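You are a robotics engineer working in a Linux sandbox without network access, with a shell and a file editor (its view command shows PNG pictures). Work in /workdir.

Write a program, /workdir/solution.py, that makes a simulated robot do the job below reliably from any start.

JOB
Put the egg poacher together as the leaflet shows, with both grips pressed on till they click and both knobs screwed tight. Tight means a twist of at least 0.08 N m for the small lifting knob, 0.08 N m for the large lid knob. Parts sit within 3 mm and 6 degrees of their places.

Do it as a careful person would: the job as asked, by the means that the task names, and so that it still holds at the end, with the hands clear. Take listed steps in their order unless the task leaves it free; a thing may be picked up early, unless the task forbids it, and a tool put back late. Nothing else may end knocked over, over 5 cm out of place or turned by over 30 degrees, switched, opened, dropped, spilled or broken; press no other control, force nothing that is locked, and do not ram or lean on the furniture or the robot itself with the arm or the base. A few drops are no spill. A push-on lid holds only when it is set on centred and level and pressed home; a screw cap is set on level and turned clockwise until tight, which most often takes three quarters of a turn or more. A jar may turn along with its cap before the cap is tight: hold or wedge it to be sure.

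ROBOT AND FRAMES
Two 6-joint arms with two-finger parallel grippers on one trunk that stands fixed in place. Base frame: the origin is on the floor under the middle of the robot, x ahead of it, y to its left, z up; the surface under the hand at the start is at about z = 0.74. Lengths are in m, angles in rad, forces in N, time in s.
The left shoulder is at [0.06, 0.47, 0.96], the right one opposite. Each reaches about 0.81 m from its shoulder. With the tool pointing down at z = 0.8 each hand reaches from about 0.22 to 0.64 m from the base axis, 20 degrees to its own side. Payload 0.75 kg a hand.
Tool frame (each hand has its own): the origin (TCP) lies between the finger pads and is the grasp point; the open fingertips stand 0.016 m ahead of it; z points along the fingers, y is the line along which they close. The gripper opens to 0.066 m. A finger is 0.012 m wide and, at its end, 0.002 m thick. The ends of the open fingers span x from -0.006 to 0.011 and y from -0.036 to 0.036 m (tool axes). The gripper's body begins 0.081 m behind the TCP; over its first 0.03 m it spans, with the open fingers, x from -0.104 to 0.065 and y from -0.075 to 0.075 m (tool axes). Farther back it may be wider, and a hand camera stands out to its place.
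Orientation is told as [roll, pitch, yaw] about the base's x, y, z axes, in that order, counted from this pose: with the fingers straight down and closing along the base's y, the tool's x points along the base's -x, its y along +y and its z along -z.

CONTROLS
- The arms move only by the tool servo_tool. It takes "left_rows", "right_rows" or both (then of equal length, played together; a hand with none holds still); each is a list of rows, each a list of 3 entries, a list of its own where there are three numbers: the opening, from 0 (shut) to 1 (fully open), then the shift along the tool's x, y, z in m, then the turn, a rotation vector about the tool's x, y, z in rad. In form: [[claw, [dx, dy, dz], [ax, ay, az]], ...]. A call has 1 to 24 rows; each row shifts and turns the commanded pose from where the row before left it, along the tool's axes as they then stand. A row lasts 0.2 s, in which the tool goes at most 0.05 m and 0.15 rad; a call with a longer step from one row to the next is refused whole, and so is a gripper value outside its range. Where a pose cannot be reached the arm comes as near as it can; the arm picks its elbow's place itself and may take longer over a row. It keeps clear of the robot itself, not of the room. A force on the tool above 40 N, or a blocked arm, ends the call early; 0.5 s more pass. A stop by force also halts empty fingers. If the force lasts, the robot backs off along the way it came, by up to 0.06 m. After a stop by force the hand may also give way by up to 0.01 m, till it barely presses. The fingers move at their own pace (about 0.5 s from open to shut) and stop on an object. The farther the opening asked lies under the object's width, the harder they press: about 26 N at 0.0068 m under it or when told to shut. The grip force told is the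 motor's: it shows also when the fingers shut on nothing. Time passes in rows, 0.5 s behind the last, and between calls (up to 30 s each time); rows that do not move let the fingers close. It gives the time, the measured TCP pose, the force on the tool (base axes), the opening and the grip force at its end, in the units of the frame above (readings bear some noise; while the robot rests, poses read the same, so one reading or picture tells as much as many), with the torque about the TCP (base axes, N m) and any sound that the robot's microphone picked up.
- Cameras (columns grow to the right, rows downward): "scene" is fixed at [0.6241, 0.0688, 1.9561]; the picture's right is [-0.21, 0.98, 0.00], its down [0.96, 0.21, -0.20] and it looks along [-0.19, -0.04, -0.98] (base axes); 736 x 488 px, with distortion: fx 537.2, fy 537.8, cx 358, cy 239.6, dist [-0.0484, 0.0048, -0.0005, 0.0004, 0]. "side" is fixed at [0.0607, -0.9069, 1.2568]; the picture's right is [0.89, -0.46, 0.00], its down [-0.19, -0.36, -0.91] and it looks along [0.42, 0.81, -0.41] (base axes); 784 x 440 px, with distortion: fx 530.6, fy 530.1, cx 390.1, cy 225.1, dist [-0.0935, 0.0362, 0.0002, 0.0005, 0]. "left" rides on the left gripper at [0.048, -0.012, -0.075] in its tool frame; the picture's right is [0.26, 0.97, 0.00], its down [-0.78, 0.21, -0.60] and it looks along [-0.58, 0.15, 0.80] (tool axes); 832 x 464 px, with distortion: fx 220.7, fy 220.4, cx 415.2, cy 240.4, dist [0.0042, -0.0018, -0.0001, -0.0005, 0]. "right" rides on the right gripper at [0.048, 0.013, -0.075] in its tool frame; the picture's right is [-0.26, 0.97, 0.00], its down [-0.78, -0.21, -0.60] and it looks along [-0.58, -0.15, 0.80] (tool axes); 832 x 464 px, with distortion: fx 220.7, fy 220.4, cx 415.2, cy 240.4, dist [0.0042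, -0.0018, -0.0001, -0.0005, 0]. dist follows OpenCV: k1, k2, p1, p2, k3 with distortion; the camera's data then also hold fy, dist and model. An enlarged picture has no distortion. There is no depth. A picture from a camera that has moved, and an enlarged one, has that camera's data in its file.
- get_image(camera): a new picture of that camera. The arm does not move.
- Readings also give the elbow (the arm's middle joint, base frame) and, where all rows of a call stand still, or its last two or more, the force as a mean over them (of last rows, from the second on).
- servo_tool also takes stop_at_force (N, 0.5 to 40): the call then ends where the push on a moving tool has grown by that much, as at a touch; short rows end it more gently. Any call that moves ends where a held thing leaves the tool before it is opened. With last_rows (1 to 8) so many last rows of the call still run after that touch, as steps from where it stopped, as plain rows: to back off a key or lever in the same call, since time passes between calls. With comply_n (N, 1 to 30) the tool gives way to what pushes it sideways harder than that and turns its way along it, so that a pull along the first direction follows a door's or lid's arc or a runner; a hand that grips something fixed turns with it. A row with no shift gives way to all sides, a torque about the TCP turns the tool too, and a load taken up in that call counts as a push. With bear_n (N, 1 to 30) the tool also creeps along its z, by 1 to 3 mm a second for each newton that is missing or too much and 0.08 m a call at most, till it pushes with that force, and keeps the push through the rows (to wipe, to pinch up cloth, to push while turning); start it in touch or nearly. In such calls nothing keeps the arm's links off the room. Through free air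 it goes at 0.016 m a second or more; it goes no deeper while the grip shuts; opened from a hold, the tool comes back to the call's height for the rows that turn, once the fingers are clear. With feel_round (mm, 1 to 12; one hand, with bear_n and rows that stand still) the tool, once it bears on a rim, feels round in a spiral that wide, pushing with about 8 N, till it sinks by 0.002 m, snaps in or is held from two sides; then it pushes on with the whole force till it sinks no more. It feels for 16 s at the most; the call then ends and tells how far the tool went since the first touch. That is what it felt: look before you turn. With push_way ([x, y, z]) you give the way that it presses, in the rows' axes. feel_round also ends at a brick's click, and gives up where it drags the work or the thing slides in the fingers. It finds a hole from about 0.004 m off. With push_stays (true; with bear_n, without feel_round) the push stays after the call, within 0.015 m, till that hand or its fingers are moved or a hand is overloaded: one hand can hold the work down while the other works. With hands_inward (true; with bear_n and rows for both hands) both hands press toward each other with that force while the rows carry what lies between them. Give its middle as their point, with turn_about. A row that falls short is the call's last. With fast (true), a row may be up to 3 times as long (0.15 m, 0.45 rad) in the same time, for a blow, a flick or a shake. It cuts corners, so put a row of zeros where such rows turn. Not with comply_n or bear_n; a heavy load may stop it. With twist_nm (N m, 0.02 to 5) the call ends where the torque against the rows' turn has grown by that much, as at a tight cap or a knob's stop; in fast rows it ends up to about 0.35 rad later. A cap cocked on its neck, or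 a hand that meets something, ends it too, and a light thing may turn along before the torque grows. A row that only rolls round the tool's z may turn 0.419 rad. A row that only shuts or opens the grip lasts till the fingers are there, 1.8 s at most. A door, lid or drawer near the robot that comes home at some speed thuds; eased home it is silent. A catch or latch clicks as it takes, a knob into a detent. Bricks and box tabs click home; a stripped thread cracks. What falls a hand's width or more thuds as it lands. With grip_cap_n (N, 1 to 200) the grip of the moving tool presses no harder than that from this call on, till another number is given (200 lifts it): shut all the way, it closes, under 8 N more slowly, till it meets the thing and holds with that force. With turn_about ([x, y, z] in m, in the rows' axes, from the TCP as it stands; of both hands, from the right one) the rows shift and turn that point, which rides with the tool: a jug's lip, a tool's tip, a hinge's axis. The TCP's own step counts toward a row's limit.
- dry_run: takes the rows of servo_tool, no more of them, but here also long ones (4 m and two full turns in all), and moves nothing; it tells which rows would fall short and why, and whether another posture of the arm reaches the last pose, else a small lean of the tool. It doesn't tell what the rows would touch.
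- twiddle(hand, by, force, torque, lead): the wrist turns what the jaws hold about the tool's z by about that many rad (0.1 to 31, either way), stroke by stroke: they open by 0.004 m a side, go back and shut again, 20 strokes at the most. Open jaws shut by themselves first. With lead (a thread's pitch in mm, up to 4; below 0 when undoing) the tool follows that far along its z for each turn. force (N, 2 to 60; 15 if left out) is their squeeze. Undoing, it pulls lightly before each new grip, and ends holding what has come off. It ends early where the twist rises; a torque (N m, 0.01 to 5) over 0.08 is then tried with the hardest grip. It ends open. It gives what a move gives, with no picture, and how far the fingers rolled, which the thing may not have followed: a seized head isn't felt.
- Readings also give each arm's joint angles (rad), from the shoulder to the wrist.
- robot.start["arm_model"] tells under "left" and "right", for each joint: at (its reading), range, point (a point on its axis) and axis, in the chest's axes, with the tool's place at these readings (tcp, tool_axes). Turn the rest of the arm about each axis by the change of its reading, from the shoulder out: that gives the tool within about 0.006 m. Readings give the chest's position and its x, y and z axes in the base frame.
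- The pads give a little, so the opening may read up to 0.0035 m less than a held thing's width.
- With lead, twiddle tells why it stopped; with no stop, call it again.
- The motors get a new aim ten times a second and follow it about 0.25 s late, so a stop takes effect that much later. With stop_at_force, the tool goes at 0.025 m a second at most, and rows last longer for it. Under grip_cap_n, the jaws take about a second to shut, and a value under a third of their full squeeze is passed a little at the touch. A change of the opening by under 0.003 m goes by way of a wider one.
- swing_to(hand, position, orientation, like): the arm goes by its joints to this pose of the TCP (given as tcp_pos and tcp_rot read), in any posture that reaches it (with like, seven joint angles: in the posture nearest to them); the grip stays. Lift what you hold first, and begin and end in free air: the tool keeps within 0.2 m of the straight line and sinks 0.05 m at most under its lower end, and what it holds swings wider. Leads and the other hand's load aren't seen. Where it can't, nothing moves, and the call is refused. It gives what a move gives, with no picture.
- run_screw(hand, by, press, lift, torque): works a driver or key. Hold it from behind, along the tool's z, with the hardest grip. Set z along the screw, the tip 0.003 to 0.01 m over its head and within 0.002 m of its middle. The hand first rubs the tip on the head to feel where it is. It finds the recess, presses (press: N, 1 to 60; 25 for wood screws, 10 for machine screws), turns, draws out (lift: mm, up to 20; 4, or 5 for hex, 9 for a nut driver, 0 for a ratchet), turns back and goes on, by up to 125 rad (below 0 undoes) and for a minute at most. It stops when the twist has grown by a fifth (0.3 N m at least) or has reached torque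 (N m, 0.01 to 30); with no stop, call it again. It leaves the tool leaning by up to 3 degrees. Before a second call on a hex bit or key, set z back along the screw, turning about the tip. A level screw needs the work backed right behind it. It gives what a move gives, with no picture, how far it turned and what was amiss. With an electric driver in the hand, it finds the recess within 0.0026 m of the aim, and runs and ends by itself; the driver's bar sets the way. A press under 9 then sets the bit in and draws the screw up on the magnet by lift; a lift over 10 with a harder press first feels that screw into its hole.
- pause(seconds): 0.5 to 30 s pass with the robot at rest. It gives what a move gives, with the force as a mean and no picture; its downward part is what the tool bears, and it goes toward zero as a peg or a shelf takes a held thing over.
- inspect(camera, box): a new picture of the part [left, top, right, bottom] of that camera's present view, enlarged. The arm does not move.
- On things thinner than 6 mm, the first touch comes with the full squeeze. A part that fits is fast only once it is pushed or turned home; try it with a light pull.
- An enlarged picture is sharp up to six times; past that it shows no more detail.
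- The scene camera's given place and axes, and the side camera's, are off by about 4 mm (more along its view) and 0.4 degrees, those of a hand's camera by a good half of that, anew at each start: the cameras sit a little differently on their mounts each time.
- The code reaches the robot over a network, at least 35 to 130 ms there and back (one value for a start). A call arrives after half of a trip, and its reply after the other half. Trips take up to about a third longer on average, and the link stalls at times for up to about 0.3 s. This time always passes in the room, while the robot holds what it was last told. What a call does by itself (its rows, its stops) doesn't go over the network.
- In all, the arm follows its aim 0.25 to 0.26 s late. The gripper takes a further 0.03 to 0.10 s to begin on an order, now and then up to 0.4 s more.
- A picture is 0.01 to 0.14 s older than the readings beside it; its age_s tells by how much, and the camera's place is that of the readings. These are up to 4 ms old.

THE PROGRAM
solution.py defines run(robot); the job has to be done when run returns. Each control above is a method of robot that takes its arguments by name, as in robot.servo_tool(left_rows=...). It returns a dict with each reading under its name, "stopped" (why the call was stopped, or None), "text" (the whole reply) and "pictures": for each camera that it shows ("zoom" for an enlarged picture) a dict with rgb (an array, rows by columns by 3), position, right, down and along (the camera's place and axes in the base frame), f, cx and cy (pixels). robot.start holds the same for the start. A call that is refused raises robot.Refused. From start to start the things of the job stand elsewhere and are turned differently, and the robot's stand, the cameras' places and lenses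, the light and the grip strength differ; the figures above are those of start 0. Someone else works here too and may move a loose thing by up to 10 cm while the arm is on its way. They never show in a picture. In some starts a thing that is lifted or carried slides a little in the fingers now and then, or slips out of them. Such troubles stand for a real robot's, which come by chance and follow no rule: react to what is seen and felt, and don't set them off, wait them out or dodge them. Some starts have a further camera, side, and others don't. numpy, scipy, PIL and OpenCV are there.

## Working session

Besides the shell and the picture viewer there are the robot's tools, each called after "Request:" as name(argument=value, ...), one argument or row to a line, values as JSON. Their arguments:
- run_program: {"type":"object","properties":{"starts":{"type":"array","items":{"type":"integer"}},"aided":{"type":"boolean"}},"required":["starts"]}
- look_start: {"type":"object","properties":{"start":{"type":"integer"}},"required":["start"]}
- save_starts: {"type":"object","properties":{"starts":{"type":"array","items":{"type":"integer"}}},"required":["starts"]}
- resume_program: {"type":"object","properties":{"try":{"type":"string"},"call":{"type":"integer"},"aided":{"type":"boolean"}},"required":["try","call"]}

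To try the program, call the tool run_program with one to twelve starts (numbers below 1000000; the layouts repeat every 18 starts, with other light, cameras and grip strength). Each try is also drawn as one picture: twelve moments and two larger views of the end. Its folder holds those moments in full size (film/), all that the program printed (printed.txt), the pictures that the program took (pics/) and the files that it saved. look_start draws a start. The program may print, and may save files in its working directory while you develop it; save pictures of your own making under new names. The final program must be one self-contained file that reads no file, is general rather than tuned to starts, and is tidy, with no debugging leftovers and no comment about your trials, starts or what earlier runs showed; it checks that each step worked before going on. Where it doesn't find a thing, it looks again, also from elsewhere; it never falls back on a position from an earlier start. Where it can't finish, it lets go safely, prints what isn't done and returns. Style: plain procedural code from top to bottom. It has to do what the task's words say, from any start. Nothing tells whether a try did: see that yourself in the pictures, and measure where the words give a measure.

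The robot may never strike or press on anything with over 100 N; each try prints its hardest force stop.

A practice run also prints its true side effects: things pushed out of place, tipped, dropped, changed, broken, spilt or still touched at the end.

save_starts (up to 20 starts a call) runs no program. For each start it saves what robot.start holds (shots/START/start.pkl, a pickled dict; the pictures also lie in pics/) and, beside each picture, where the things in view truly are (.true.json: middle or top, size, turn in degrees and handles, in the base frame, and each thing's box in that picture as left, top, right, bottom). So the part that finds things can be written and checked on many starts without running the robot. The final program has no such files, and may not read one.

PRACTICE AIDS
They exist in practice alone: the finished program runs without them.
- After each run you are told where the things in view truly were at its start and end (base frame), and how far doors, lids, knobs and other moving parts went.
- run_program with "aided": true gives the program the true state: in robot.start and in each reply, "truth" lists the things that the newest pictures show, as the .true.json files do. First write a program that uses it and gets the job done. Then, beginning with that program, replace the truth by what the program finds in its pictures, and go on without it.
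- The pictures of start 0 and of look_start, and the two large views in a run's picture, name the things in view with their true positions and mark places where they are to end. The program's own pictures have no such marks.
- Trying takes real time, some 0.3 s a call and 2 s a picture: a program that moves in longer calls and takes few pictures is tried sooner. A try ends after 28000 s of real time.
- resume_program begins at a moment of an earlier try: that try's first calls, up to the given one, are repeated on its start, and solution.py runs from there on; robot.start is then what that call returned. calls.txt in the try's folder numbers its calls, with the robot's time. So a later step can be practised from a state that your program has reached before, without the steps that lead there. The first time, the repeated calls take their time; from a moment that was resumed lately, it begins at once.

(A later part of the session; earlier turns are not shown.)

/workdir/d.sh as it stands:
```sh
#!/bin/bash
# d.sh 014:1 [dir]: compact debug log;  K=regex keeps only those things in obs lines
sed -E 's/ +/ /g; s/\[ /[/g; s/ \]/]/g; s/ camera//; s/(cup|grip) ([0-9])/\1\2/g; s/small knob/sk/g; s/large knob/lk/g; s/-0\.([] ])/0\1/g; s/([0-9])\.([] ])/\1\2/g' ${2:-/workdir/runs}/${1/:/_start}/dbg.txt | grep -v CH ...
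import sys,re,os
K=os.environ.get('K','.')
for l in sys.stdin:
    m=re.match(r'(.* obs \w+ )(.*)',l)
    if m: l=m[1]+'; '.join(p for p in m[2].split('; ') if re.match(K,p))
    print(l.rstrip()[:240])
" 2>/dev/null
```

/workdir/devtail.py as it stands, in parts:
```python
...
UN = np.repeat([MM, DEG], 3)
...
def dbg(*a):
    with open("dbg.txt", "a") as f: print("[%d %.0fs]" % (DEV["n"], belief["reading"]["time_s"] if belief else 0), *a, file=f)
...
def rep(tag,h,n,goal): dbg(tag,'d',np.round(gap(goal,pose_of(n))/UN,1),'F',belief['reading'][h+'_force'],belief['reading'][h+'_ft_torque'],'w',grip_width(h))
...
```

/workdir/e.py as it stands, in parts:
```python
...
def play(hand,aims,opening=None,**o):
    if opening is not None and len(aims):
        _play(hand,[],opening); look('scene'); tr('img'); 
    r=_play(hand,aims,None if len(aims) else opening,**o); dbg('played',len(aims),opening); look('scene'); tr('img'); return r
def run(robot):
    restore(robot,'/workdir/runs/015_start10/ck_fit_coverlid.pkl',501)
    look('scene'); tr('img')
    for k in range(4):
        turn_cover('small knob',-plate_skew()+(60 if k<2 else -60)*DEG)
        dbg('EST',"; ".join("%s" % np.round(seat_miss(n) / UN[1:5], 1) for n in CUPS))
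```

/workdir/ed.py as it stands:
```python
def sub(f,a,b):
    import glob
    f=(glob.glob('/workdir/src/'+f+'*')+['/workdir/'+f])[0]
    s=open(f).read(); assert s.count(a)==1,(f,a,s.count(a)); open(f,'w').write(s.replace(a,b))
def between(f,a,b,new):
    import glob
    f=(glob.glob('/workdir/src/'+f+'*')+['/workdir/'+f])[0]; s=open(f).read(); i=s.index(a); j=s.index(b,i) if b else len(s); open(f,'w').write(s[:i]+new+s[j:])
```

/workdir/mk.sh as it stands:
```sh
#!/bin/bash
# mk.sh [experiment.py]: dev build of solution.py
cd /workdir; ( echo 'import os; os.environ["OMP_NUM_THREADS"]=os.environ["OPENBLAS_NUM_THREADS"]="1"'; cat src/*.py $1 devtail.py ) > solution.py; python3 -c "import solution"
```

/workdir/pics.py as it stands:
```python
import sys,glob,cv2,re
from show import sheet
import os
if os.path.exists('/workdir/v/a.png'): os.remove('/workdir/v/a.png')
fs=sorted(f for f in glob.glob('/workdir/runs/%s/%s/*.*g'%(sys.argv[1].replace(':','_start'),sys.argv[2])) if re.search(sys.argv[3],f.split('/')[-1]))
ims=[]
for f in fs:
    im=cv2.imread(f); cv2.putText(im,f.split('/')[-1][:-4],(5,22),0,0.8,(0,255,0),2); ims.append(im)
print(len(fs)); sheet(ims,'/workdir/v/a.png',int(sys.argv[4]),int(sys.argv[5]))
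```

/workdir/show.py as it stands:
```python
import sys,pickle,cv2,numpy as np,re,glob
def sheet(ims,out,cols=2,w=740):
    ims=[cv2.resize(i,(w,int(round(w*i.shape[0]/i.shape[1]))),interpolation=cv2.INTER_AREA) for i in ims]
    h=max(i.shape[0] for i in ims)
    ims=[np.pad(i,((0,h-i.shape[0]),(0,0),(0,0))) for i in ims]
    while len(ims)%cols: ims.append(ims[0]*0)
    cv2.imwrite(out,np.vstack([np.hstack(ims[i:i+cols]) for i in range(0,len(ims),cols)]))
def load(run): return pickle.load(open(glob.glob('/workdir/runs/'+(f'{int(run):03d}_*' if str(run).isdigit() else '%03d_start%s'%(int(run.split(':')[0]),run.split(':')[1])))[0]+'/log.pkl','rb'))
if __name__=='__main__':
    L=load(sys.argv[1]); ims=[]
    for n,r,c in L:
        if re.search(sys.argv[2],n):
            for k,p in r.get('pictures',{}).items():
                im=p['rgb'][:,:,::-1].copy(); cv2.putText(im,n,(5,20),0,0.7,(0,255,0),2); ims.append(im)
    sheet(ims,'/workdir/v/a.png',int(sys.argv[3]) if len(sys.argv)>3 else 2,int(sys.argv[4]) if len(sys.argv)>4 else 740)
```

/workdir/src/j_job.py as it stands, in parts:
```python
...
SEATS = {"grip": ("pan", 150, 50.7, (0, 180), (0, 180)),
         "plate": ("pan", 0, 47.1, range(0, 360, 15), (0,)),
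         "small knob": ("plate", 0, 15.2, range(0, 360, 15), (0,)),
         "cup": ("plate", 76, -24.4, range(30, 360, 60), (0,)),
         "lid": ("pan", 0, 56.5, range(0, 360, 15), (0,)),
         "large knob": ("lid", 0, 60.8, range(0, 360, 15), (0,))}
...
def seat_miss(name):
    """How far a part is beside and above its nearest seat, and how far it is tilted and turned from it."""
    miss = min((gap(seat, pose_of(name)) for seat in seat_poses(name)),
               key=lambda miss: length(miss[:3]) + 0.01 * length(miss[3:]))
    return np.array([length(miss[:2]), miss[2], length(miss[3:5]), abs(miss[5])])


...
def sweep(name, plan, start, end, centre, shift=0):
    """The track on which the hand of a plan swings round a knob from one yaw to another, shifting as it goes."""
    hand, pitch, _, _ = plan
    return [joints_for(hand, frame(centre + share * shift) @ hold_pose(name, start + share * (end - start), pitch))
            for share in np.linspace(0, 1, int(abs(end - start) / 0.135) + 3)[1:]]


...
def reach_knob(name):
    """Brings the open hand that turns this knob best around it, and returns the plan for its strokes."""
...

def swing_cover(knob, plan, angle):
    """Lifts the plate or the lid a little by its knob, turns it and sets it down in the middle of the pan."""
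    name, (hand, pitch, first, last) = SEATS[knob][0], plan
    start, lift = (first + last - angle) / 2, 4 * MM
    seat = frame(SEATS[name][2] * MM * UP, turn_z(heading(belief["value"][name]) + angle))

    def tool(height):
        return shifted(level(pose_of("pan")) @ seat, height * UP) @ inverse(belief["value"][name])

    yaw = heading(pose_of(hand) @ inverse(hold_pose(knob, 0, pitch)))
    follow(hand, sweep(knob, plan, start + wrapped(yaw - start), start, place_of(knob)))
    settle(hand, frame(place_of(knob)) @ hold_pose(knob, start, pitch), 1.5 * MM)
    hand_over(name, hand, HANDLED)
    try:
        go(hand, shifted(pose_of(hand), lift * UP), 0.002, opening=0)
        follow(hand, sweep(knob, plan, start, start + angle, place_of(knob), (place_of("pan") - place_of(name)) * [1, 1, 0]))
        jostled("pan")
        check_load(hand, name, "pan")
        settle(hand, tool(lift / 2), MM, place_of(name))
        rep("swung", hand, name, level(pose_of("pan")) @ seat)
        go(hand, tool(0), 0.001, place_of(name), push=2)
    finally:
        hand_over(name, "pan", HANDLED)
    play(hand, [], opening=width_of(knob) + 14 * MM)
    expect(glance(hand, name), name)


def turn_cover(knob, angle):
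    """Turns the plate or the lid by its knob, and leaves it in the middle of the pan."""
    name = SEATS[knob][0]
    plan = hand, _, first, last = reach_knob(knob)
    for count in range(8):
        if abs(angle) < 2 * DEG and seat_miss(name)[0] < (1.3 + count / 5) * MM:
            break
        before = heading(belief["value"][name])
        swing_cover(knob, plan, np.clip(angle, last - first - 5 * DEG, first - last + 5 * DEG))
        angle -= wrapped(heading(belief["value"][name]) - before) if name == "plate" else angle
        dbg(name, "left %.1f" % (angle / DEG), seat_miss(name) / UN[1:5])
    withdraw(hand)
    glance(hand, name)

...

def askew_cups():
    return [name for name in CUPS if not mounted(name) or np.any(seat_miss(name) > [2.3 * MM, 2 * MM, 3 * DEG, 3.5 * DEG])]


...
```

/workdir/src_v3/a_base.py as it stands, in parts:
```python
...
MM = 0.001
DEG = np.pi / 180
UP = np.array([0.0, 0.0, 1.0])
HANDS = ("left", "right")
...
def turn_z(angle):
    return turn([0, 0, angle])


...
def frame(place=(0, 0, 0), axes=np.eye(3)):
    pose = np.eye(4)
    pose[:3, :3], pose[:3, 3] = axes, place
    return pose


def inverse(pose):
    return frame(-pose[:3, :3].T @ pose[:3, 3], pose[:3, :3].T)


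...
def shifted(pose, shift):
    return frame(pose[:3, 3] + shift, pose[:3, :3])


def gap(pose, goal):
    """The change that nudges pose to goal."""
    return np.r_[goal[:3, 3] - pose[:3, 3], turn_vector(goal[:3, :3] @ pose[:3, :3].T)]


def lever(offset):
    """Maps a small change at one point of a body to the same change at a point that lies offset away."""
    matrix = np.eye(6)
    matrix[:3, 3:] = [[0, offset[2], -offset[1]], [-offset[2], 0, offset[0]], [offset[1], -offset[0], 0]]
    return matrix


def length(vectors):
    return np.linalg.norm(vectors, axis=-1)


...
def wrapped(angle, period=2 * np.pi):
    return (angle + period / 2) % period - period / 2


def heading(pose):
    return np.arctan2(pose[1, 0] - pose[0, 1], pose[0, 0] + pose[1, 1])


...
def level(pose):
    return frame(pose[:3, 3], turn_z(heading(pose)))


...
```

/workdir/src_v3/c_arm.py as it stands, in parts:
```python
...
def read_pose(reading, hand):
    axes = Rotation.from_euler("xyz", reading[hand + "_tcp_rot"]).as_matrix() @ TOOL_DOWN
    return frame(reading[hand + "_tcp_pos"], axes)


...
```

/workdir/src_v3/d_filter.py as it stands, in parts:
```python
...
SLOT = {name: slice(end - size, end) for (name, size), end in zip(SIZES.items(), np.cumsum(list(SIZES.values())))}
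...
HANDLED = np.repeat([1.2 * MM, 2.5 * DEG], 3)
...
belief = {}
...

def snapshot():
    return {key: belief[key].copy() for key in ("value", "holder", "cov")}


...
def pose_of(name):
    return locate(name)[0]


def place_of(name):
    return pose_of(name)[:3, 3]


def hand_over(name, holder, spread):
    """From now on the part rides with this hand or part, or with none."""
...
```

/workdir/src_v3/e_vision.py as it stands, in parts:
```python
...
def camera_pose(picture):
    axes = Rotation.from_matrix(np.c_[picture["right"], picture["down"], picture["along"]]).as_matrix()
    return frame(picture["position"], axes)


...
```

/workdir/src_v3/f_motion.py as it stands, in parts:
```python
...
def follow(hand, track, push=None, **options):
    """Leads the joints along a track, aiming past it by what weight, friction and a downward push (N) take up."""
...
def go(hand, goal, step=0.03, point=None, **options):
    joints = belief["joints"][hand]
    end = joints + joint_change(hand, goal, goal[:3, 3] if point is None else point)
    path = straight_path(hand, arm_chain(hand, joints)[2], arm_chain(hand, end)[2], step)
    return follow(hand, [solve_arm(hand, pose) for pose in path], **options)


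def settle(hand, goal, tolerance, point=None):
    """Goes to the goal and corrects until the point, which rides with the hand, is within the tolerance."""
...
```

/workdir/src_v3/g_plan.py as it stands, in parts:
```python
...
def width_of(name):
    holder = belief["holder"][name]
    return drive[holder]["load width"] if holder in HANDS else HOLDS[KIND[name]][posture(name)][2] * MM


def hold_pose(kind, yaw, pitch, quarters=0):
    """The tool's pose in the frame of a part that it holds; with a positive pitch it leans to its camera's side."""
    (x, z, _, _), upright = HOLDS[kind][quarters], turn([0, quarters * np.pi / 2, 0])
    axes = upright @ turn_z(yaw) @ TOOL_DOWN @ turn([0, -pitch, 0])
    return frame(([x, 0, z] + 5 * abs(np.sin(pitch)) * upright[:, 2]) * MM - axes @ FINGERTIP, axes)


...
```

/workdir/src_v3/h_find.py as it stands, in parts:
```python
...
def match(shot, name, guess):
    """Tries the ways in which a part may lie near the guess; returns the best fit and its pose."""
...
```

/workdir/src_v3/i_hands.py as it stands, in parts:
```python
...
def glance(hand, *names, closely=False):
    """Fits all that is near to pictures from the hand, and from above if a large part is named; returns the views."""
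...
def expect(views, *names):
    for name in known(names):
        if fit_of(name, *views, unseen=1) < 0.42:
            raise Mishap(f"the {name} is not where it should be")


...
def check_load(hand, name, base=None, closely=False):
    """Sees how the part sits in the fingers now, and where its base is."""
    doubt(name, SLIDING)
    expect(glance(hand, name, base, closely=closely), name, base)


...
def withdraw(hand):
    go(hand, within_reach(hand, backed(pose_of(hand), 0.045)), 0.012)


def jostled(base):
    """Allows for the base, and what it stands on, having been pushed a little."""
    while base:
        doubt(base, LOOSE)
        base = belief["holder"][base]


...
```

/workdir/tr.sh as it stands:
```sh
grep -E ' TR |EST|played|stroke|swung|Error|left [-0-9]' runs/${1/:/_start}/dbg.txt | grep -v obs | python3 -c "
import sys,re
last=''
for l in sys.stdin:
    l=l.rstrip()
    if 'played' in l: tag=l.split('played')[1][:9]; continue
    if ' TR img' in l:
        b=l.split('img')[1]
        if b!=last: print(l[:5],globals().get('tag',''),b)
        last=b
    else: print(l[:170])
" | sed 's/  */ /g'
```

```bash
cd /workdir && python3 - <<'E'
from ed import *
between('j','def swing_cover','def askew_cups','''def swing_cover(knob, plan, angle):
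    """Lifts the plate or the lid a little by its knob, turns it clockwise and sets it down in the pan's middle."""
    name, (hand, pitch, first, last) = SEATS[knob][0], plan
    start, seat = (first + last + angle) / 2, frame(SEATS[name][2] * MM * UP, turn_z(heading(belief["value"][name]) - angle))

    def tool(height):
        return shifted(level(pose_of("pan")) @ seat, height * MM * UP) @ inverse(belief["value"][name])

    yaw = heading(pose_of(hand) @ inverse(hold_pose(knob, 0, pitch)))
    follow(hand, sweep(knob, plan, start + wrapped(yaw - start), start, place_of(knob)))
    settle(hand, frame(place_of(knob)) @ hold_pose(knob, start, pitch), 1.5 * MM)
    hand_over(name, hand, HANDLED)
    try:
        lifted = shifted(pose_of(hand), 7 * MM * UP)
        go(hand, shifted(lifted, 3 * MM * UP), 0.003, opening=0)
        settle(hand, lifted, 2 * MM)
        follow(hand, sweep(knob, plan, start, start - angle, place_of(knob), (place_of("pan") - place_of(name)) * [1, 1, 0]))
        jostled("pan")
        doubt_turn(name, angle / 5)
        check_load(hand, name, "pan")
        rep("swung0", hand, name, level(pose_of("pan")) @ seat)
        settle(hand, tool(4), 1.1 * MM, place_of(name))
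        rep("swung", hand, name, level(pose_of("pan")) @ seat)
        go(hand, tool(0), 0.001, place_of(name), push=3)
    finally:
        hand_over(name, "pan", HANDLED)
    play(hand, [], opening=width_of(knob) + 14 * MM)
    expect(glance(hand, name), name)


def turn_cover(knob, angle):
    """Turns the plate or the lid clockwise by its knob, and leaves it in the middle of the pan."""
    name = SEATS[knob][0]
    plan = hand, _, first, last = reach_knob(knob)
    for count in range(8):
        if angle < 2.5 * DEG and seat_miss(name)[0] < (1.3 + count / 5) * MM:
            break
        before = heading(belief["value"][name])
        swing_cover(knob, plan, np.clip(angle, 0, first - last + 6 * DEG))
        angle += wrapped(heading(belief["value"][name]) - before) * (name == "plate")
        dbg(name, "left %.1f" % (angle / DEG), seat_miss(name) / UN[1:5])
    withdraw(hand)
    glance(hand, name)


def plate_skew():
    """How far the plate has to turn clockwise for its holes to stand to the grips as in the leaflet."""
    return (heading(belief["value"]["plate"]) + 3.5 * DEG) % (60 * DEG) - 3.5 * DEG


''')
sub('d','def snapshot():','''def doubt_turn(name, spread):
    """Allows for a part having turned about its own axis."""
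    belief["cov"][SLOT[name], SLOT[name]][3:, 3:] += np.outer(*2 * [spread * belief["value"][name][:3, 2]])


def snapshot():''')
sub('e.py',"-plate_skew()+(60 if k<2 else -60)*DEG","plate_skew()+60*DEG")
E
./mk.sh e.py
```

```text
(no output)
```

Request:
resume_program(
  try="015_start10",
  call=501,
  aided=true,
)

```text
start 10: the program ran to its end; ended at 787 s after 149 calls; force stops 0; side effects: none; picture: runs/019_start10/film.png
truly, at the start (base frame, m): poaching pan middle [0.522, 0.021, 0.784], turned -92.0 degrees; cup plate middle [0.587, 0.421, 0.764], turned -50.0 degrees; poaching cup middle [0.36, 0.342, 0.776], turned 88.0 degrees; poaching cup middle [0.357, 0.242, 0.776], turned 88.0 degrees; poaching cup middle [0.329, 0.15, 0.776], turned 18.0 degrees; poaching cup middle [0.345, -0.088, 0.776], turned -92.0 degrees; poaching cup middle [0.341, -0.188, 0.776], turned -92.0 degrees; poaching cup middle [0.338, -0.288, 0.776], turned -92.0 degrees; poacher lid middle [0.511, -0.297, 0.787], turned -92.0 degrees; pan grip middle [0.376, 0.486, 0.761], turned 157.0 degrees; pan grip middle [0.338, -0.378, 0.763], turned -92.0 degrees; small lifting knob middle [0.323, 0.052, 0.765], turned -26.0 degrees; large lid knob middle [0.346, -0.009, 0.766], turned -92.0 degrees; long beech board middle [0.477, 0.023, 0.746], turned -92.0 degrees
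truly, at the end (base frame, m): poaching pan middle [0.516, 0.021, 0.784], turned -91.0 degrees; cup plate middle [0.517, 0.021, 0.811], turned -92.0 degrees; poaching cup middle [0.476, -0.044, 0.799], turned -123.0 degrees; poaching cup middle [0.441, 0.023, 0.799], turned 179.0 degrees; poaching cup middle [0.482, 0.088, 0.799], turned 117.0 degrees; poaching cup middle [0.594, 0.018, 0.799], turned -2.0 degrees; poaching cup middle [0.553, -0.046, 0.799], turned -62.0 degrees; poaching cup middle [0.558, 0.085, 0.799], turned 57.0 degrees; poacher lid middle [0.5, -0.244, 0.787], turned -93.0 degrees; pan grip middle [0.52, 0.171, 0.814], turned 88.0 degrees; pan grip middle [0.513, -0.129, 0.814], turned 89.0 degrees; small lifting knob middle [0.517, 0.021, 0.827], turned -14.0 degrees; large lid knob middle [0.346, -0.009, 0.766], turned -92.0 degrees; long beech board middle [0.477, 0.023, 0.746], turned -92.0 degrees; egg poacher leaflet middle [0.822, 0.026, 0.873], turned -88.0 degrees
```

```bash
cd /workdir; bash tr.sh 019:10 | grep -vE '^\[[0-9]+ [1-3] None' | head -75
```

```text
[502 P [-2. -1. 27.] 0 119:(-0.3 0.4 -1) 59:(-1.1 -0.5 1) -1:( 0.0 0.3 -1) -121:( 1.2 -0.3 1) 179:( 0.0 0.3 0) -61:( 0.5 -0.1 -1)
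[522 4 0 P [-2. 1. 28.] 0 119:(-0.3 0.4 0) 59:(-1.1 -0.5 1) -1:( 0.0 -0.7 -1) -121:( 1.5 1.1 1) 179:(-0.0 1.3 0) -61:( 0.5 -0.1 -1)
[526 9 None P [ 1. 0. 39.] 2 59:(-0.2 0.0 0) -1:(-1.0 0.3 1) -61:( 0.1 1.2 -1) 179:( 1.0 0.3 1) 119:(-0.3 0.4 0) -121:( 0.1 1.4 -1)
[528 698s] swung0 d [ 1.3 -0.2 11.7 -1.2 -1.5 0.7] F [-5.9, 3.1, -1.6] [0.06, -0.05, 0.05] w 0.0248
[532 701s] swung d [ 0.6 -0.4 4.1 0.1 0.1 -0.1] F [-5.6, 3.5, -2.5] [-0.01, -0.04, 0.0] w 0.0248
[534 5 None P [ 0. 0. 27.] 0 58:( 0.3 0.5 0) -2:( 0.0 0.7 1) -62:( 0.5 1.2 -1) 178:( 0.0 0.7 1) 118:(-0.8 0.8 1) -122:(-0.2 1.4 0)
[538 704s] plate left -0.2 [0.57 0.24 0.13 0.19]
[542 707s] EST [0.7 0.2 0.4 0.9]; [0.6 0.2 0.3 0.1]; [ 0.6 -0. 0.4 1.1]; [0.2 0.2 0.1 0.3]; [0.8 0.2 0.3 1.1]; [0.5 0.1 0.4 0.4]
[558 4 0 P [-1. 1. 28.] 0 58:( 0.3 0.5 0) -2:( 0.0 0.7 1) -62:(-0.4 1.7 -1) 178:( 0.1 -0.3 1) 118:( 0.1 0.3 1) -122:(-1.1 0.8 -1)
[562 9 None P [ 1. -1. 37.] 1 -2:( 0.0 0.7 0) -62:(-0.8 0.8 1) -122:(-0.2 1.4 0) 118:( 0.9 -0.1 1) 58:( 0.3 0.5 1) 178:(-1.0 0.6 -0)
[564 725s] swung0 d [ 1.5 -0.7 10.1 -0.8 -1. -0.1] F [-6.4, 3.6, -1.8] [0.09, 0.03, 0.07] w 0.0245
[566 727s] swung d [ 0.3 0.4 4.3 0.1 -0.1 -0.1] F [-6.0, 3.8, -2.2] [-0.02, -0.04, 0.02] w 0.0245
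[568 5 None P [ 0. 0. 27.] 0 -2:( 0.0 0.7 0) -62:(-0.8 0.8 1) -122:(-0.2 1.4 0) 118:( 1.4 0.7 1) 58:(-0.2 1.4 1) 178:( 0.0 0.7 -0)
[572 730s] plate left -0.2 [0.39 0.17 0.2 0.17]
[576 732s] EST [0.7 0.4 0.5 0.9]; [0.7 0.1 0.4 0.4]; [ 0.5 -0.1 0.4 0.9]; [0.3 0.1 0.2 0.3]; [0.8 0.2 0.3 1.1]; [0.5 0.2 0.4 0.4]
[594 4 0 P [-1. 1. 28.] 0 -2:( 1.0 0.7 0) -62:(-0.4 1.7 1) -122:(-0.2 1.4 -1) 118:( 0.9 -0.1 1) 58:( 0.3 0.5 0) 178:(-1.0 0.6 -1)
[598 9 None P [ 1. -1. 38.] 2 -61:( 1.0 0.8 -1) -121:(-0.7 0.9 1) 179:(-1.0 0.3 -1) 59:( 1.7 -1.2 1) -1:( 1.0 0.3 0) 119:(-0.8 -0.5 -1)
[600 751s] swung0 d [ 1.1 -1.1 10.9 -1.1 -1.4 0.3] F [-6.2, 3.4, -2.1] [0.05, -0.07, 0.06] w 0.0243
[602 753s] swung d [ 0.2 0.2 3.9 -0.1 0. 0.3] F [-5.5, 3.8, -3.2] [-0.05, -0.02, 0.03] w 0.0243
[604 4 None P [ 1. 0. 27.] 0 -62:( 0.5 1.2 0) -122:(-1.6 1.7 1) 178:(-1.0 0.6 -1) 58:( 0.8 -0.3 1) -2:( 1.0 0.7 0) 118:(-1.3 -0.1 -1)
[608 756s] plate left -0.3 [0.99 0.26 0.23 0.3 ]
[612 758s] EST [0.7 0.4 0.4 0.8]; [ 0.8 -0. 0.4 0.5]; [ 0.7 -0. 0.2 0.9]; [0.2 0.3 0.2 0.3]; [ 0.8 -0. 0.2 1.1]; [0.5 0.5 0.4 0.5]
[630 4 0 P [ 0. 1. 28.] 0 -62:( 0.5 1.2 0) -122:(-0.2 1.4 1) 178:(-0.9 -0.4 -0) 58:( 0.8 -0.3 1) -2:( 0.0 0.7 0) 118:(-0.4 -0.6 0)
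[634 9 None P [ 0. 0. 39.] 1 -121:( 0.1 1.4 0) 179:(-1.0 1.3 1) 119:(-0.8 -0.5 -1) -1:( 1.0 -0.7 1) -61:( 1.0 0.8 0) 59:( 0.3 -0.8 -1)
[636 777s] swung0 d [-0.3 -0.4 11.5 -0.2 -1.1 0.8] F [-6.0, 3.1, -1.3] [0.03, -0.02, 0.05] w 0.0247
[640 781s] swung d [-0.6 -0.6 3.3 0.3 0.1 -0.1] F [-6.3, 2.9, -2.4] [0.04, -0.08, 0.01] w 0.0247
[642 4 None P [ 1. 0. 28.] 0 -123:( 0.8 1.0 0) 177:( 0.0 2.0 2) 117:(-0.4 0.8 0) -3:( 1.1 1.0 1) -63:( 0.0 1.7 1) 57:( 0.0 0.5 0)
[644 0 0.04 P [ 1. 0. 27.] 0 -122:( 0.8 -0.3 -1) 178:( 0.0 0.7 1) 118:(-0.4 -0.6 -1) -2:( 1.1 -0.3 0) -62:( 0.1 0.3 0) 58:( 0.0 -0.9 -1)
[646 784s] plate left -0.6 [0.33 0.22 0.31 0.6 ]
[650 786s] EST [ 0.9 -0.1 0.3 0.8]; [0.9 0.3 0.2 0.8]; [0.8 0.5 0.3 0.8]; [0.3 0.3 0.3 0.2]; [1.4 0.2 0.1 1.7]; [ 0.6 -0.2 0.2 0.4]
```

```bash
cd /workdir && cat > h2.py <<'E'
for run in ('015_start1','015_start8'):
    f=open('/workdir/runs/%s/rec.pkl'%run,'rb'); mount={}; out=[]
    for i in range(1100):
        n,kw,r=pickle.load(f)
        if 'left_tcp_pos' in r: last=r
        if i==0: mount={h:inverse(read_pose(r,h))@camera_pose(r['pictures'][h]) for h in HANDS}
        elif r.get('pictures') and kw['camera'] in HANDS:
            p=list(r['pictures'].values())[0]; h=kw['camera']
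            g=gap(read_pose(last,h)@mount[h],camera_pose(p))/UN
            out.append((i,n,length(g[:3]),length(g[3:])))
            if run[-1]=='1' and i in(322,324,325,341): print(i,kw,{k:v for k,v in p.items() if k!='rgb'},g,list(r))
    for k in('get_image','inspect'):
        a=np.array([o[2:] for o in out if o[1]==k]); print(k,len(a),np.percentile(a,[50,90,99,100],axis=0).T)
E
python3 replay.py x h2.py; python3 pics.py 015:1 ov '^(322|324|325|341)\.' 2 700
```

```text
322 {'camera': 'left', 'box': [310, 99, 579, 249]} {'position': array([0.38, 0.26, 0.94]), 'right': array([ 0.26, -0.97, -0.01]), 'down': array([-0.83, -0.23,  0.52]), 'along': array([-0.5 , -0.13, -0.86]), 'f': 677.9, 'cx': 325.9, 'cy': 434.3, 'age_s': 0.037} [-0.64  2.03 -0.2   0.03  0.1  -0.02] ['stopped', 'text', '3.07 times; it has an f, cx and cy of its own', 'pictures']
324 {'camera': 'left'} {'position': array([0.38, 0.27, 0.9 ]), 'right': array([ 0.24, -0.97, -0.02]), 'down': array([-0.83, -0.22,  0.52]), 'along': array([-0.51, -0.11, -0.85]), 'f': 220.7, 'cx': 415.2, 'cy': 240.4, 'fy': 220.4, 'dist': array([ 0., -0., -0., -0.,  0.]), 'model': 'radial', 'age_s': 0.04} [-0.99  2.31 -0.31  0.11  0.25 -0.  ] ['stopped', 'text', 'taken', 'pictures']
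325 {'camera': 'left', 'box': [291, 98, 632, 288]} {'position': array([0.38, 0.27, 0.9 ]), 'right': array([ 0.24, -0.97, -0.02]), 'down': array([-0.83, -0.22,  0.52]), 'along': array([-0.51, -0.11, -0.85]), 'f': 535.1, 'cx': 303.5, 'cy': 345.1, 'age_s': 0.04} [-1.09  2.71 -0.81  0.26  0.4   0.01] ['stopped', 'text', '2.42 times; it has an f, cx and cy of its own', 'pictures']
341 {'camera': 'left', 'box': [317, 105, 578, 250]} {'position': array([0.36, 0.28, 0.95]), 'right': array([ 0.54, -0.84,  0.  ]), 'down': array([-0.72, -0.47,  0.51]), 'along': array([-0.43, -0.28, -0.86]), 'f': 701.2, 'cx': 313.1, 'cy': 430.1, 'age_s': 0.032} [-0.75  1.99 -0.5  -0.06  0.08  0.03] ['stopped', 'text', '3.18 times; it has an f, cx and cy of its own', 'pictures']
get_image 225 [[0.62 1.79 2.3  2.53]
 [0.08 0.13 0.26 0.41]]
inspect 36 [[1.08 2.1  2.74 3.03]
 [0.09 0.19 0.43 0.47]]
get_image 236 [[0.62 1.37 2.27 2.46]
 [0.08 0.13 0.34 0.56]]
inspect 40 [[0.63 1.34 2.11 2.32]
 [0.07 0.13 0.28 0.34]]
4
```

View /workdir/v/a.png

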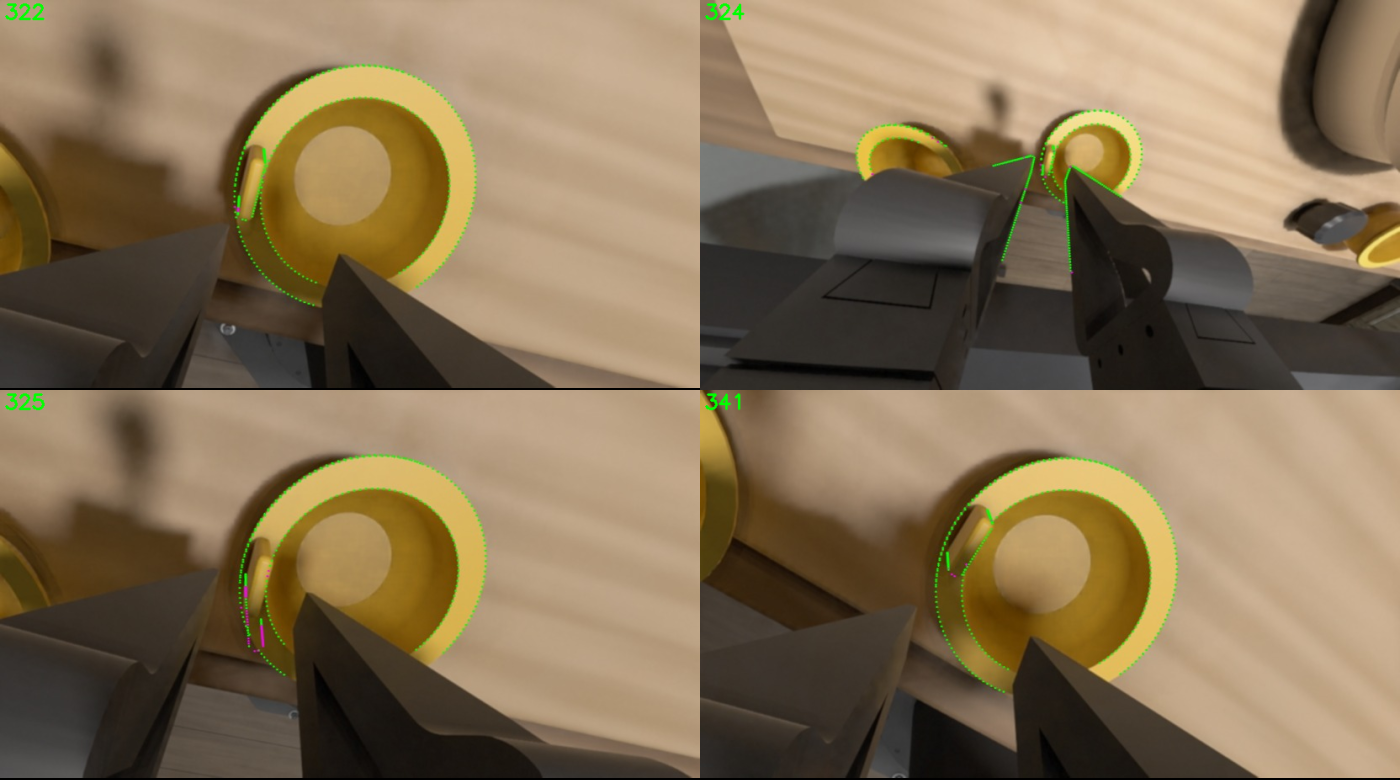

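```bash
cd /workdir && cat > h2.py <<'E'
for run in ('015_start1','015_start8'):
    f=open('/workdir/runs/%s/rec.pkl'%run,'rb'); mount={}; D={h:[] for h in HANDS}; k=0
    for i in range(1100):
        n,kw,r=pickle.load(f); k+=1
        if 'left_tcp_pos' in r: last=r; k=0; rows=[len(v) for v in kw.values() if isinstance(v,list)]
        if i==0: mount={h:inverse(read_pose(r,h))@camera_pose(r['pictures'][h]) for h in HANDS}
        elif r.get('pictures') and kw['camera'] in HANDS:
            p=list(r['pictures'].values())[0]; h=kw['camera']; T=read_pose(last,h)@mount[h]
            D[h].append((i,k,T,gap(T,camera_pose(p)),read_pose(last,h)))
    for h in HANDS:
        A=np.concatenate([np.c_[lever(d[2][:3,3]-d[4][:3,3]),np.kron(np.eye(2),d[2][:3,:3])]/UN[:,None]*np.tile(UN,2) for d in D[h]]); b=np.concatenate([d[3]/UN for d in D[h]])
        x=np.linalg.lstsq(np.r_[A,0.1*np.eye(12)],np.r_[b,np.zeros(12)],rcond=None)[0]; e=(b-A@x).reshape(-1,6)
        print(run,h,len(e),x); print('  mm',np.percentile(length(e[:,:3]),[50,90,99,100]),'deg',np.percentile(length(e[:,3:]),[50,90,99,100]))
        c=np.array([(q[3]-p[3])/UN for p,q in zip(D[h],D[h][1:]) if q[0]==p[0]+1]); print('  consecutive',len(c),np.percentile(length(c[:,:3]),[50,90,100]),np.percentile(length(c[:,3:]),[50,90,100]))
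        print('  worst',[(D[h][j][0],D[h][j][1],e[j].round(1).tolist()) for j in np.argsort(-length(e[:,:3]))[:4]])
E
python3 replay.py x h2.py
```

```text
015_start1 left 205 [-0.3   1.08 -0.9  -0.03  0.03  0.   -0.92  0.48 -0.54 -0.04 -0.   -0.02]
  mm [0.28 0.51 1.07 2.14] deg [0.06 0.11 0.36 0.43]
  consecutive 25 [0.1  0.31 0.91] [0.01 0.09 0.31]
  worst [(598, 2, [-0.1, 0.8, -2.0, 0.2, 0.1, 0.0]), (830, 2, [0.1, -0.0, -1.4, 0.1, 0.2, -0.0]), (325, 2, [-0.5, 0.7, -0.6, 0.3, 0.3, -0.0]), (176, 2, [0.3, -0.3, 0.8, -0.1, -0.0, -0.0])]
015_start1 right 56 [ 0.62 -0.23  0.08  0.    0.02  0.    0.11 -0.41 -0.44 -0.    0.01 -0.01]
  mm [0.24 0.46 0.71 0.74] deg [0.06 0.09 0.2  0.25]
  consecutive 11 [0.1  0.14 0.37] [0.01 0.06 0.09]
  worst [(106, 3, [0.0, 0.4, 0.6, 0.2, -0.2, 0.1]), (105, 2, [-0.1, 0.3, 0.6, 0.1, -0.1, 0.1]), (544, 2, [0.1, 0.3, 0.5, 0.0, -0.0, 0.1]), (504, 2, [-0.1, -0.2, -0.5, 0.0, 0.0, 0.0])]
015_start8 left 215 [-0.92  0.31 -0.81 -0.04 -0.01 -0.02 -0.53  1.08 -0.02 -0.    0.05  0.03]
  mm [0.28 0.49 1.02 1.24] deg [0.06 0.1  0.34 0.54]
  consecutive 29 [0.1  0.16 0.62] [0.01 0.03 0.09]
  worst [(481, 2, [-0.3, 0.4, -1.2, 0.2, 0.2, 0.2]), (188, 2, [0.4, -0.4, 1.0, -0.0, -0.0, 0.0]), (935, 2, [-0.4, 0.7, -0.7, 0.3, 0.4, 0.0]), (569, 2, [0.4, -0.7, 0.1, -0.1, -0.0, 0.4])]
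015_start8 right 61 [ 0.45  0.36  0.38 -0.02 -0.01 -0.01 -0.67 -0.66 -0.11 -0.01  0.05  0.01]
  mm [0.29 0.55 1.01 1.01] deg [0.06 0.11 0.25 0.36]
  consecutive 11 [0.14 0.47 0.54] [0.01 0.16 0.18]
  worst [(510, 2, [-0.8, -0.3, -0.5, -0.0, -0.0, -0.0]), (477, 2, [0.1, 0.3, 1.0, -0.0, -0.1, -0.0]), (33, 2, [0.3, -0.7, -0.5, -0.3, -0.1, 0.1]), (1003, 2, [0.2, 0.2, 0.8, 0.1, -0.0, -0.0])]
```

```bash
cd /workdir && K='plate|pan' ./d.sh 015:7 | sed -n '/STEP fit_cover plate/,/STEP fit_knob/p' | cut -c1-170
```

```text
[103 134s] STEP fit_cover plate
[103 134s] PLAN plate left cost 0.6 pitch 30
[106 143s] obs sceneZ plate 0.88/5
[107 143s] obs left plate 0.92/6
[109 145s] obs sceneZ plate 0.89/5
[110 145s] obs left plate 0.91/5
[113 149s] MISHAP the fingers missed the plate
[119 158s] cand plate 0.93 [534 349 752] 0
[119 158s] find plate 0.93 (array([534., 350., 752]), 11, 0, 12)
[129 158s] PLAN plate left cost 0.6 pitch 30
[132 170s] obs sceneZ plate 0.92/8
[133 170s] obs left plate 0.95/5
[135 172s] obs sceneZ plate 0.92/7
[136 172s] obs left plate 0.92/5
[141 177s] obs sceneZ plate 0.91/6
[142 177s] obs left plate 0.93/4
[142 177s] inhand [-0.39 0.02 -0.94 0.06 -0.37 -0.03] 0.0185
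[143 177s] >> servo_tool stopped in row 14 (left hand): the held thing left the tool; the commanded pose is now the measured one []
[143 181s] MISHAP stopped in row 14 (left hand): the held thing left the tool; the commanded pose is now the measured one
[149 189s] cand plate 0.40 [528 270 762] 18
[150 189s] cand plate 0.39 [529 278 752] 0
[151 189s] cand plate 0.23 [799 58 752] 0
[152 189s] cand plate 0.16 [426 239 752] 0
[153 189s] cand plate 0.92 [530 266 796] 22
[153 189s] find plate 0.92 (array([530., 267., 795]), 20, 22, 0)
[163 189s] PLAN plate left cost 0.6 pitch 30
[166 203s] obs sceneZ pan 0.96/1; plate 0.90/8
[167 203s] obs left plate 0.85/6
[169 205s] obs sceneZ pan 0.96/1; plate 0.89/6
[170 205s] obs left plate 0.90/5
[174 209s] obs sceneZ pan 0.95/1; plate 0.89/5 d[-2.1 1 0 0 0.1 0.2]
[175 209s] obs left plate 0.94/4
[175 209s] inhand [0.07 0.12 -0.05 0.11 -0.03 -0.21] 0.0184
[177 213s] obs sceneZ pan 0.81/4; plate 0.90/5
[178 213s] obs left pan 0.80/1; plate 0.91/3
[180 215s] obs sceneZ pan 0.81/4; plate 0.89/5
[181 215s] obs left pan 0.75/1; plate 0.91/3
[183 217s] lined d [0.5 -0.3 20 -0.3 -0.2 -0.1] F [1.2, 0.3, -0.7] [0.02, -0.02, 0.0] w 0.0184
[184 219s] enter d [-0.1 1.2 13 -0.2 -0.1 0.3] F [-0.3, 0.2, -0.4] [0.09, 0.06, -0.01] w 0.0184
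[185 221s] push3 d [-1.4 1.4 0.3 0 0.3 0.4] F [-0.8, 0.0, 3.3] [0.04, 0.05, -0.01] w 0.0184
[186 221s] obs sceneZ pan 0.94/4; plate 0.89/3
[187 221s] obs left pan 0.88/1; plate 0.93/4
[187 221s] seated d [-1 1.1 0 0 0 0.9] F [-0.8, 0.0, 3.3] [0.04, 0.05, -0.01] w 0.0184
[190 224s] obs sceneZ pan 0.92/4; plate 0.91/4
[191 224s] obs left pan 0.75/1; plate 0.87/5
[191 224s] MISS plate [1.5 0.12 0.05 0.96]
[191 224s] STEP fit_knob sk
```

```bash
cd /workdir && for s in 1 2 7 8 10 15; do echo "== $s"; K='xx' ./d.sh 015:$s | awk '/PLAN/{if(n)printf "%s:%d ", n, c; n=$4; c=0} /lined/{c++} END{print n":"c}'; done; for s in 2 15; do K='grip' ./d.sh 015:$s | sed -n '/STEP fit_grip grip2/,/STEP fit_cover/p' | grep -E 'lined|enter|push|seated|inhand|PLAN' | cut -c1-100; done
```

```text
== 1
grip1:2 grip2:2 plate:1 sk:1 cup6:1 cup3:0 cup3:0 cup3:2 cup4:1 cup5:0 cup5:1 cup2:1 cup1:3 cup6:1 cup6:1 cup4:3 cup2:2 cup4:1 cup2:3 cup3:1 cup1:1 cup4:1 cup6:1 cup1:1 cup6:1 cup1:1 cup2:3 cup4:1 cup4:1 cup1:1 cup4:1 cup6:1 cup1:1 lid:1 lk:1
== 2
grip1:1 grip2:5 plate:1 sk:1 cup1:1 cup5:1 cup2:1 cup3:1 cup4:2 cup6:1 lid:2 lk:1
== 7
grip1:1 grip2:2 plate:0 plate:0 plate:1 sk:2 cup2:1 cup3:1 cup1:1 cup5:1 cup4:4 cup6:1 cup5:1 cup2:2 cup5:1 cup3:1 cup2:1 lid:3 lk:1
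== 8
grip1:1 grip2:4 plate:1 sk:1 cup6:2 cup5:1 cup1:1 cup4:1 cup3:3 cup2:1 cup5:1 cup4:1 cup1:1 cup2:1 cup5:2 lid:2 lk:2
== 10
grip1:1 grip2:1 plate:1 sk:1 cup5:2 cup1:1 cup6:1 cup3:1 cup4:1 cup2:2 lid:0 lid:0 lid:0 lid:5
== 15
grip1:4 grip2:1 plate:2 sk:1 cup1:2 cup6:2 cup5:1 cup4:1 cup3:1 cup2:1 cup3:1 cup1:2 lid:2 lk:2
[71 103s] PLAN grip2 left cost 0.4 pitch -20
[80 115s] inhand [-0.04 0.07 -0.85 -0.44 -1.16 0.13] 0.0253
[91 127s] lined d [0 0.1 15.5 0.3 -0.2 -0.1] F [7.4, -4.9, -1.1] [0.02, 0.08, -0.06] w 0.0253
[92 128s] enter d [-0.9 0.1 12.1 0.2 -0.1 0.2] F [0.0, 1.1, 1.2] [0.07, 0.01, -0.06] w 0.0253
[93 130s] enter d [-0.4 0.1 12.2 0.1 -0.3 0.3] F [-1.0, 2.6, 3.5] [0.06, 0.12, -0.02] w 0.0253
[99 133s] lined d [-0.3 0.6 15.3 0 0.2 0.1] F [-7.7, 3.5, -0.1] [-0.02, -0.04, 0.02] w 0.0253
[100 135s] enter d [0.2 0.4 12.1 -0.1 0.2 0] F [-5.3, 1.9, 2.5] [-0.01, 0.1, 0.04] w 0.0253
[101 136s] enter d [1.2 -0.3 12.4 -0.3 -0.1 -0.1] F [-5.6, 3.3, 3.4] [0.06, 0.15, 0.03] w 0.0253
[107 139s] lined d [0.4 -0.3 15.9 0.1 0.5 0.3] F [-3.5, 2.6, 0.4] [0.03, -0.07, -0.01] w 0.0253
[108 141s] enter d [0.4 -0.4 12.5 -0.1 0 0] F [1.8, -1.6, 7.5] [0.11, 0.08, 0.05] w 0.0253
[115 146s] lined d [0.8 1.1 15.7 -0.1 0.1 0.1] F [-4.5, 2.6, 0.3] [0.05, 0.06, 0.0] w 0.0253
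[116 147s] enter d [2.7 -0.1 13.3 -0.3 -0.1 0] F [-4.6, 1.7, 0.9] [0.06, 0.1, 0.0] w 0.0253
[117 149s] enter d [3.5 -1.1 13.1 -0.8 -0.4 0] F [3.8, -3.1, 6.6] [0.07, 0.13, 0.06] w 0.0253
[125 154s] lined d [-0.8 0.5 14.5 -0.3 -0.6 -0.2] F [2.6, -1.0, 1.3] [0.01, 0.08, -0.04] w 0.0253
[126 156s] enter d [-1.2 0.5 12.2 0 0.1 0.1] F [-5.9, 2.6, 0.3] [-0.04, -0.04, 0.02] w 0.0253
[127 157s] enter d [-0.9 0.4 10.9 0.1 0 0] F [-4.6, 4.6, 0.8] [-0.02, -0.01, -0.03] w 0.0253
[128 158s] push5 d [-1.4 0.8 0.4 0.4 0.5 0.3] F [-4.3, 3.0, 5.1] [0.23, -0.1, -0.02] w 0.0253
[89 119s] inhand [-0.33 -0.07 -0.38 1.71 -1.11 0.2] 0.0209
[96 129s] lined d [0.9 1.3 10.3 0.1 0.3 0] F [-2.3, 1.0, 1.7] [-0.07, 0.07, -0.03] w 0.0208
[97 130s] enter d [-0.1 0.5 7.1 -0.1 0.4 -0.2] F [-2.4, -0.1, 1.3] [-0.07, 0.03, -0.06] w 0.0208
[98 132s] push0 d [-0.5 -0.9 0 -0.1 0.2 -0.3] F [-1.6, -0.1, 2.5] [-0.06, 0.04, -0.07] w 0.0208
[124 164s] PLAN grip2 left cost 0.3 pitch -20
[132 173s] inhand [0.23 -0.11 -1.21 0.74 -0.43 0.41] 0.0252
[141 184s] lined d [-0.4 -0.5 15.8 -0.2 0.6 0.2] F [-3.5, 1.6, 1.3] [0.01, -0.05, -0.05] w 0.0252
[142 185s] enter d [0.2 0.5 9.1 0.1 0.2 -0.1] F [0.4, -0.9, 2.0] [0.01, 0.1, -0.03] w 0.0252
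[143 187s] push5 d [-0.6 0.6 0.4 0.2 0.2 -0.1] F [-0.7, -0.1, 11.9] [0.26, 0.04, 0.06] w 0.0252
```

```bash
cd /workdir && for s in 1 2 7 8 15; do ./d.sh 015:$s >/dev/null; python3 - $s <<'E'
import re,sys
s=sys.argv[1]; done=set(); out=[]
for l in open(f'runs/015_start{s}/dbg.txt'):
    m=re.search(r'PLAN (.*?) (left|right)',l)
    if m: cur=m[1]
    if 'inhand' in l and 'cur' in globals(): done.add(cur)
    m=re.match(r'\[(\d+).* obs (\w+) (.*)',l)
    if m:
        for p in m[3].split('; '):
            q=re.match(r'(.*?) (\d\.\d\d)/(\d+)',p)
            if q and q[1] not in done and q[1] not in('left','right') and float(q[2])<0.35 and int(q[3])>=2: out.append(f'{m[1]}{m[2][0]}{"Z"*m[2].endswith("Z")} {q[0]}')
print(s,len(out),out[:14])
E
done; python3 - <<'E'
import json,glob,numpy as np
for s in range(18):
    t=json.load(open(f'/workdir/shots/{s}/pics/000_scene.true.json'))['things']; p=[x for x in t if x['name']=='poaching pan'][0]['centre']; b=[x for x in t if 'board' in x['name']][0]['centre']
    print(s,p[:2],b[:2],np.hypot(p[0]-.06,p[1]-.47).round(3),np.hypot(p[0]-.06,p[1]+.47).round(3),end=' | ')
E
```

```text
1 0 []
2 0 []
7 0 []
8 0 []
15 0 []
0 [0.523, 0.033] [0.478, 0.033] 0.637 0.684 | 1 [0.508, 0.005] [0.463, 0.006] 0.646 0.653 | 2 [0.554, 0.006] [0.469, 0.002] 0.678 0.686 | 3 [0.528, 0.062] [0.47, 0.025] 0.621 0.709 | 4 [0.473, 0.077] [0.428, 0.077] 0.57 0.685 | 5 [0.565, 0.075] [0.52, 0.075] 0.641 0.743 | 6 [0.515, 0.025] [0.47, 0.025] 0.636 0.672 | 7 [0.529, 0.025] [0.484, 0.024] 0.647 0.682 | 8 [0.524, 0.062] [0.479, 0.062] 0.618 0.706 | 9 [0.51, 0.019] [0.465, 0.02] 0.637 0.665 | 10 [0.522, 0.021] [0.477, 0.023] 0.644 0.674 | 11 [0.528, 0.006] [0.483, 0.005] 0.659 0.668 | 12 [0.512, 0.025] [0.467, 0.025] 0.634 0.67 | 13 [0.523, 0.018] [0.478, 0.017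] 0.647 0.673 | 14 [0.565, 0.025] [0.52, 0.025] 0.673 0.707 | 15 [0.565, 0.025] [0.52, 0.025] 0.673 0.707 | 16 [0.511, 0.002] [0.466, 0.003] 0.65 0.653 | 17 [0.515, 0.025] [0.47, 0.025] 0.636 0.672 | 
```

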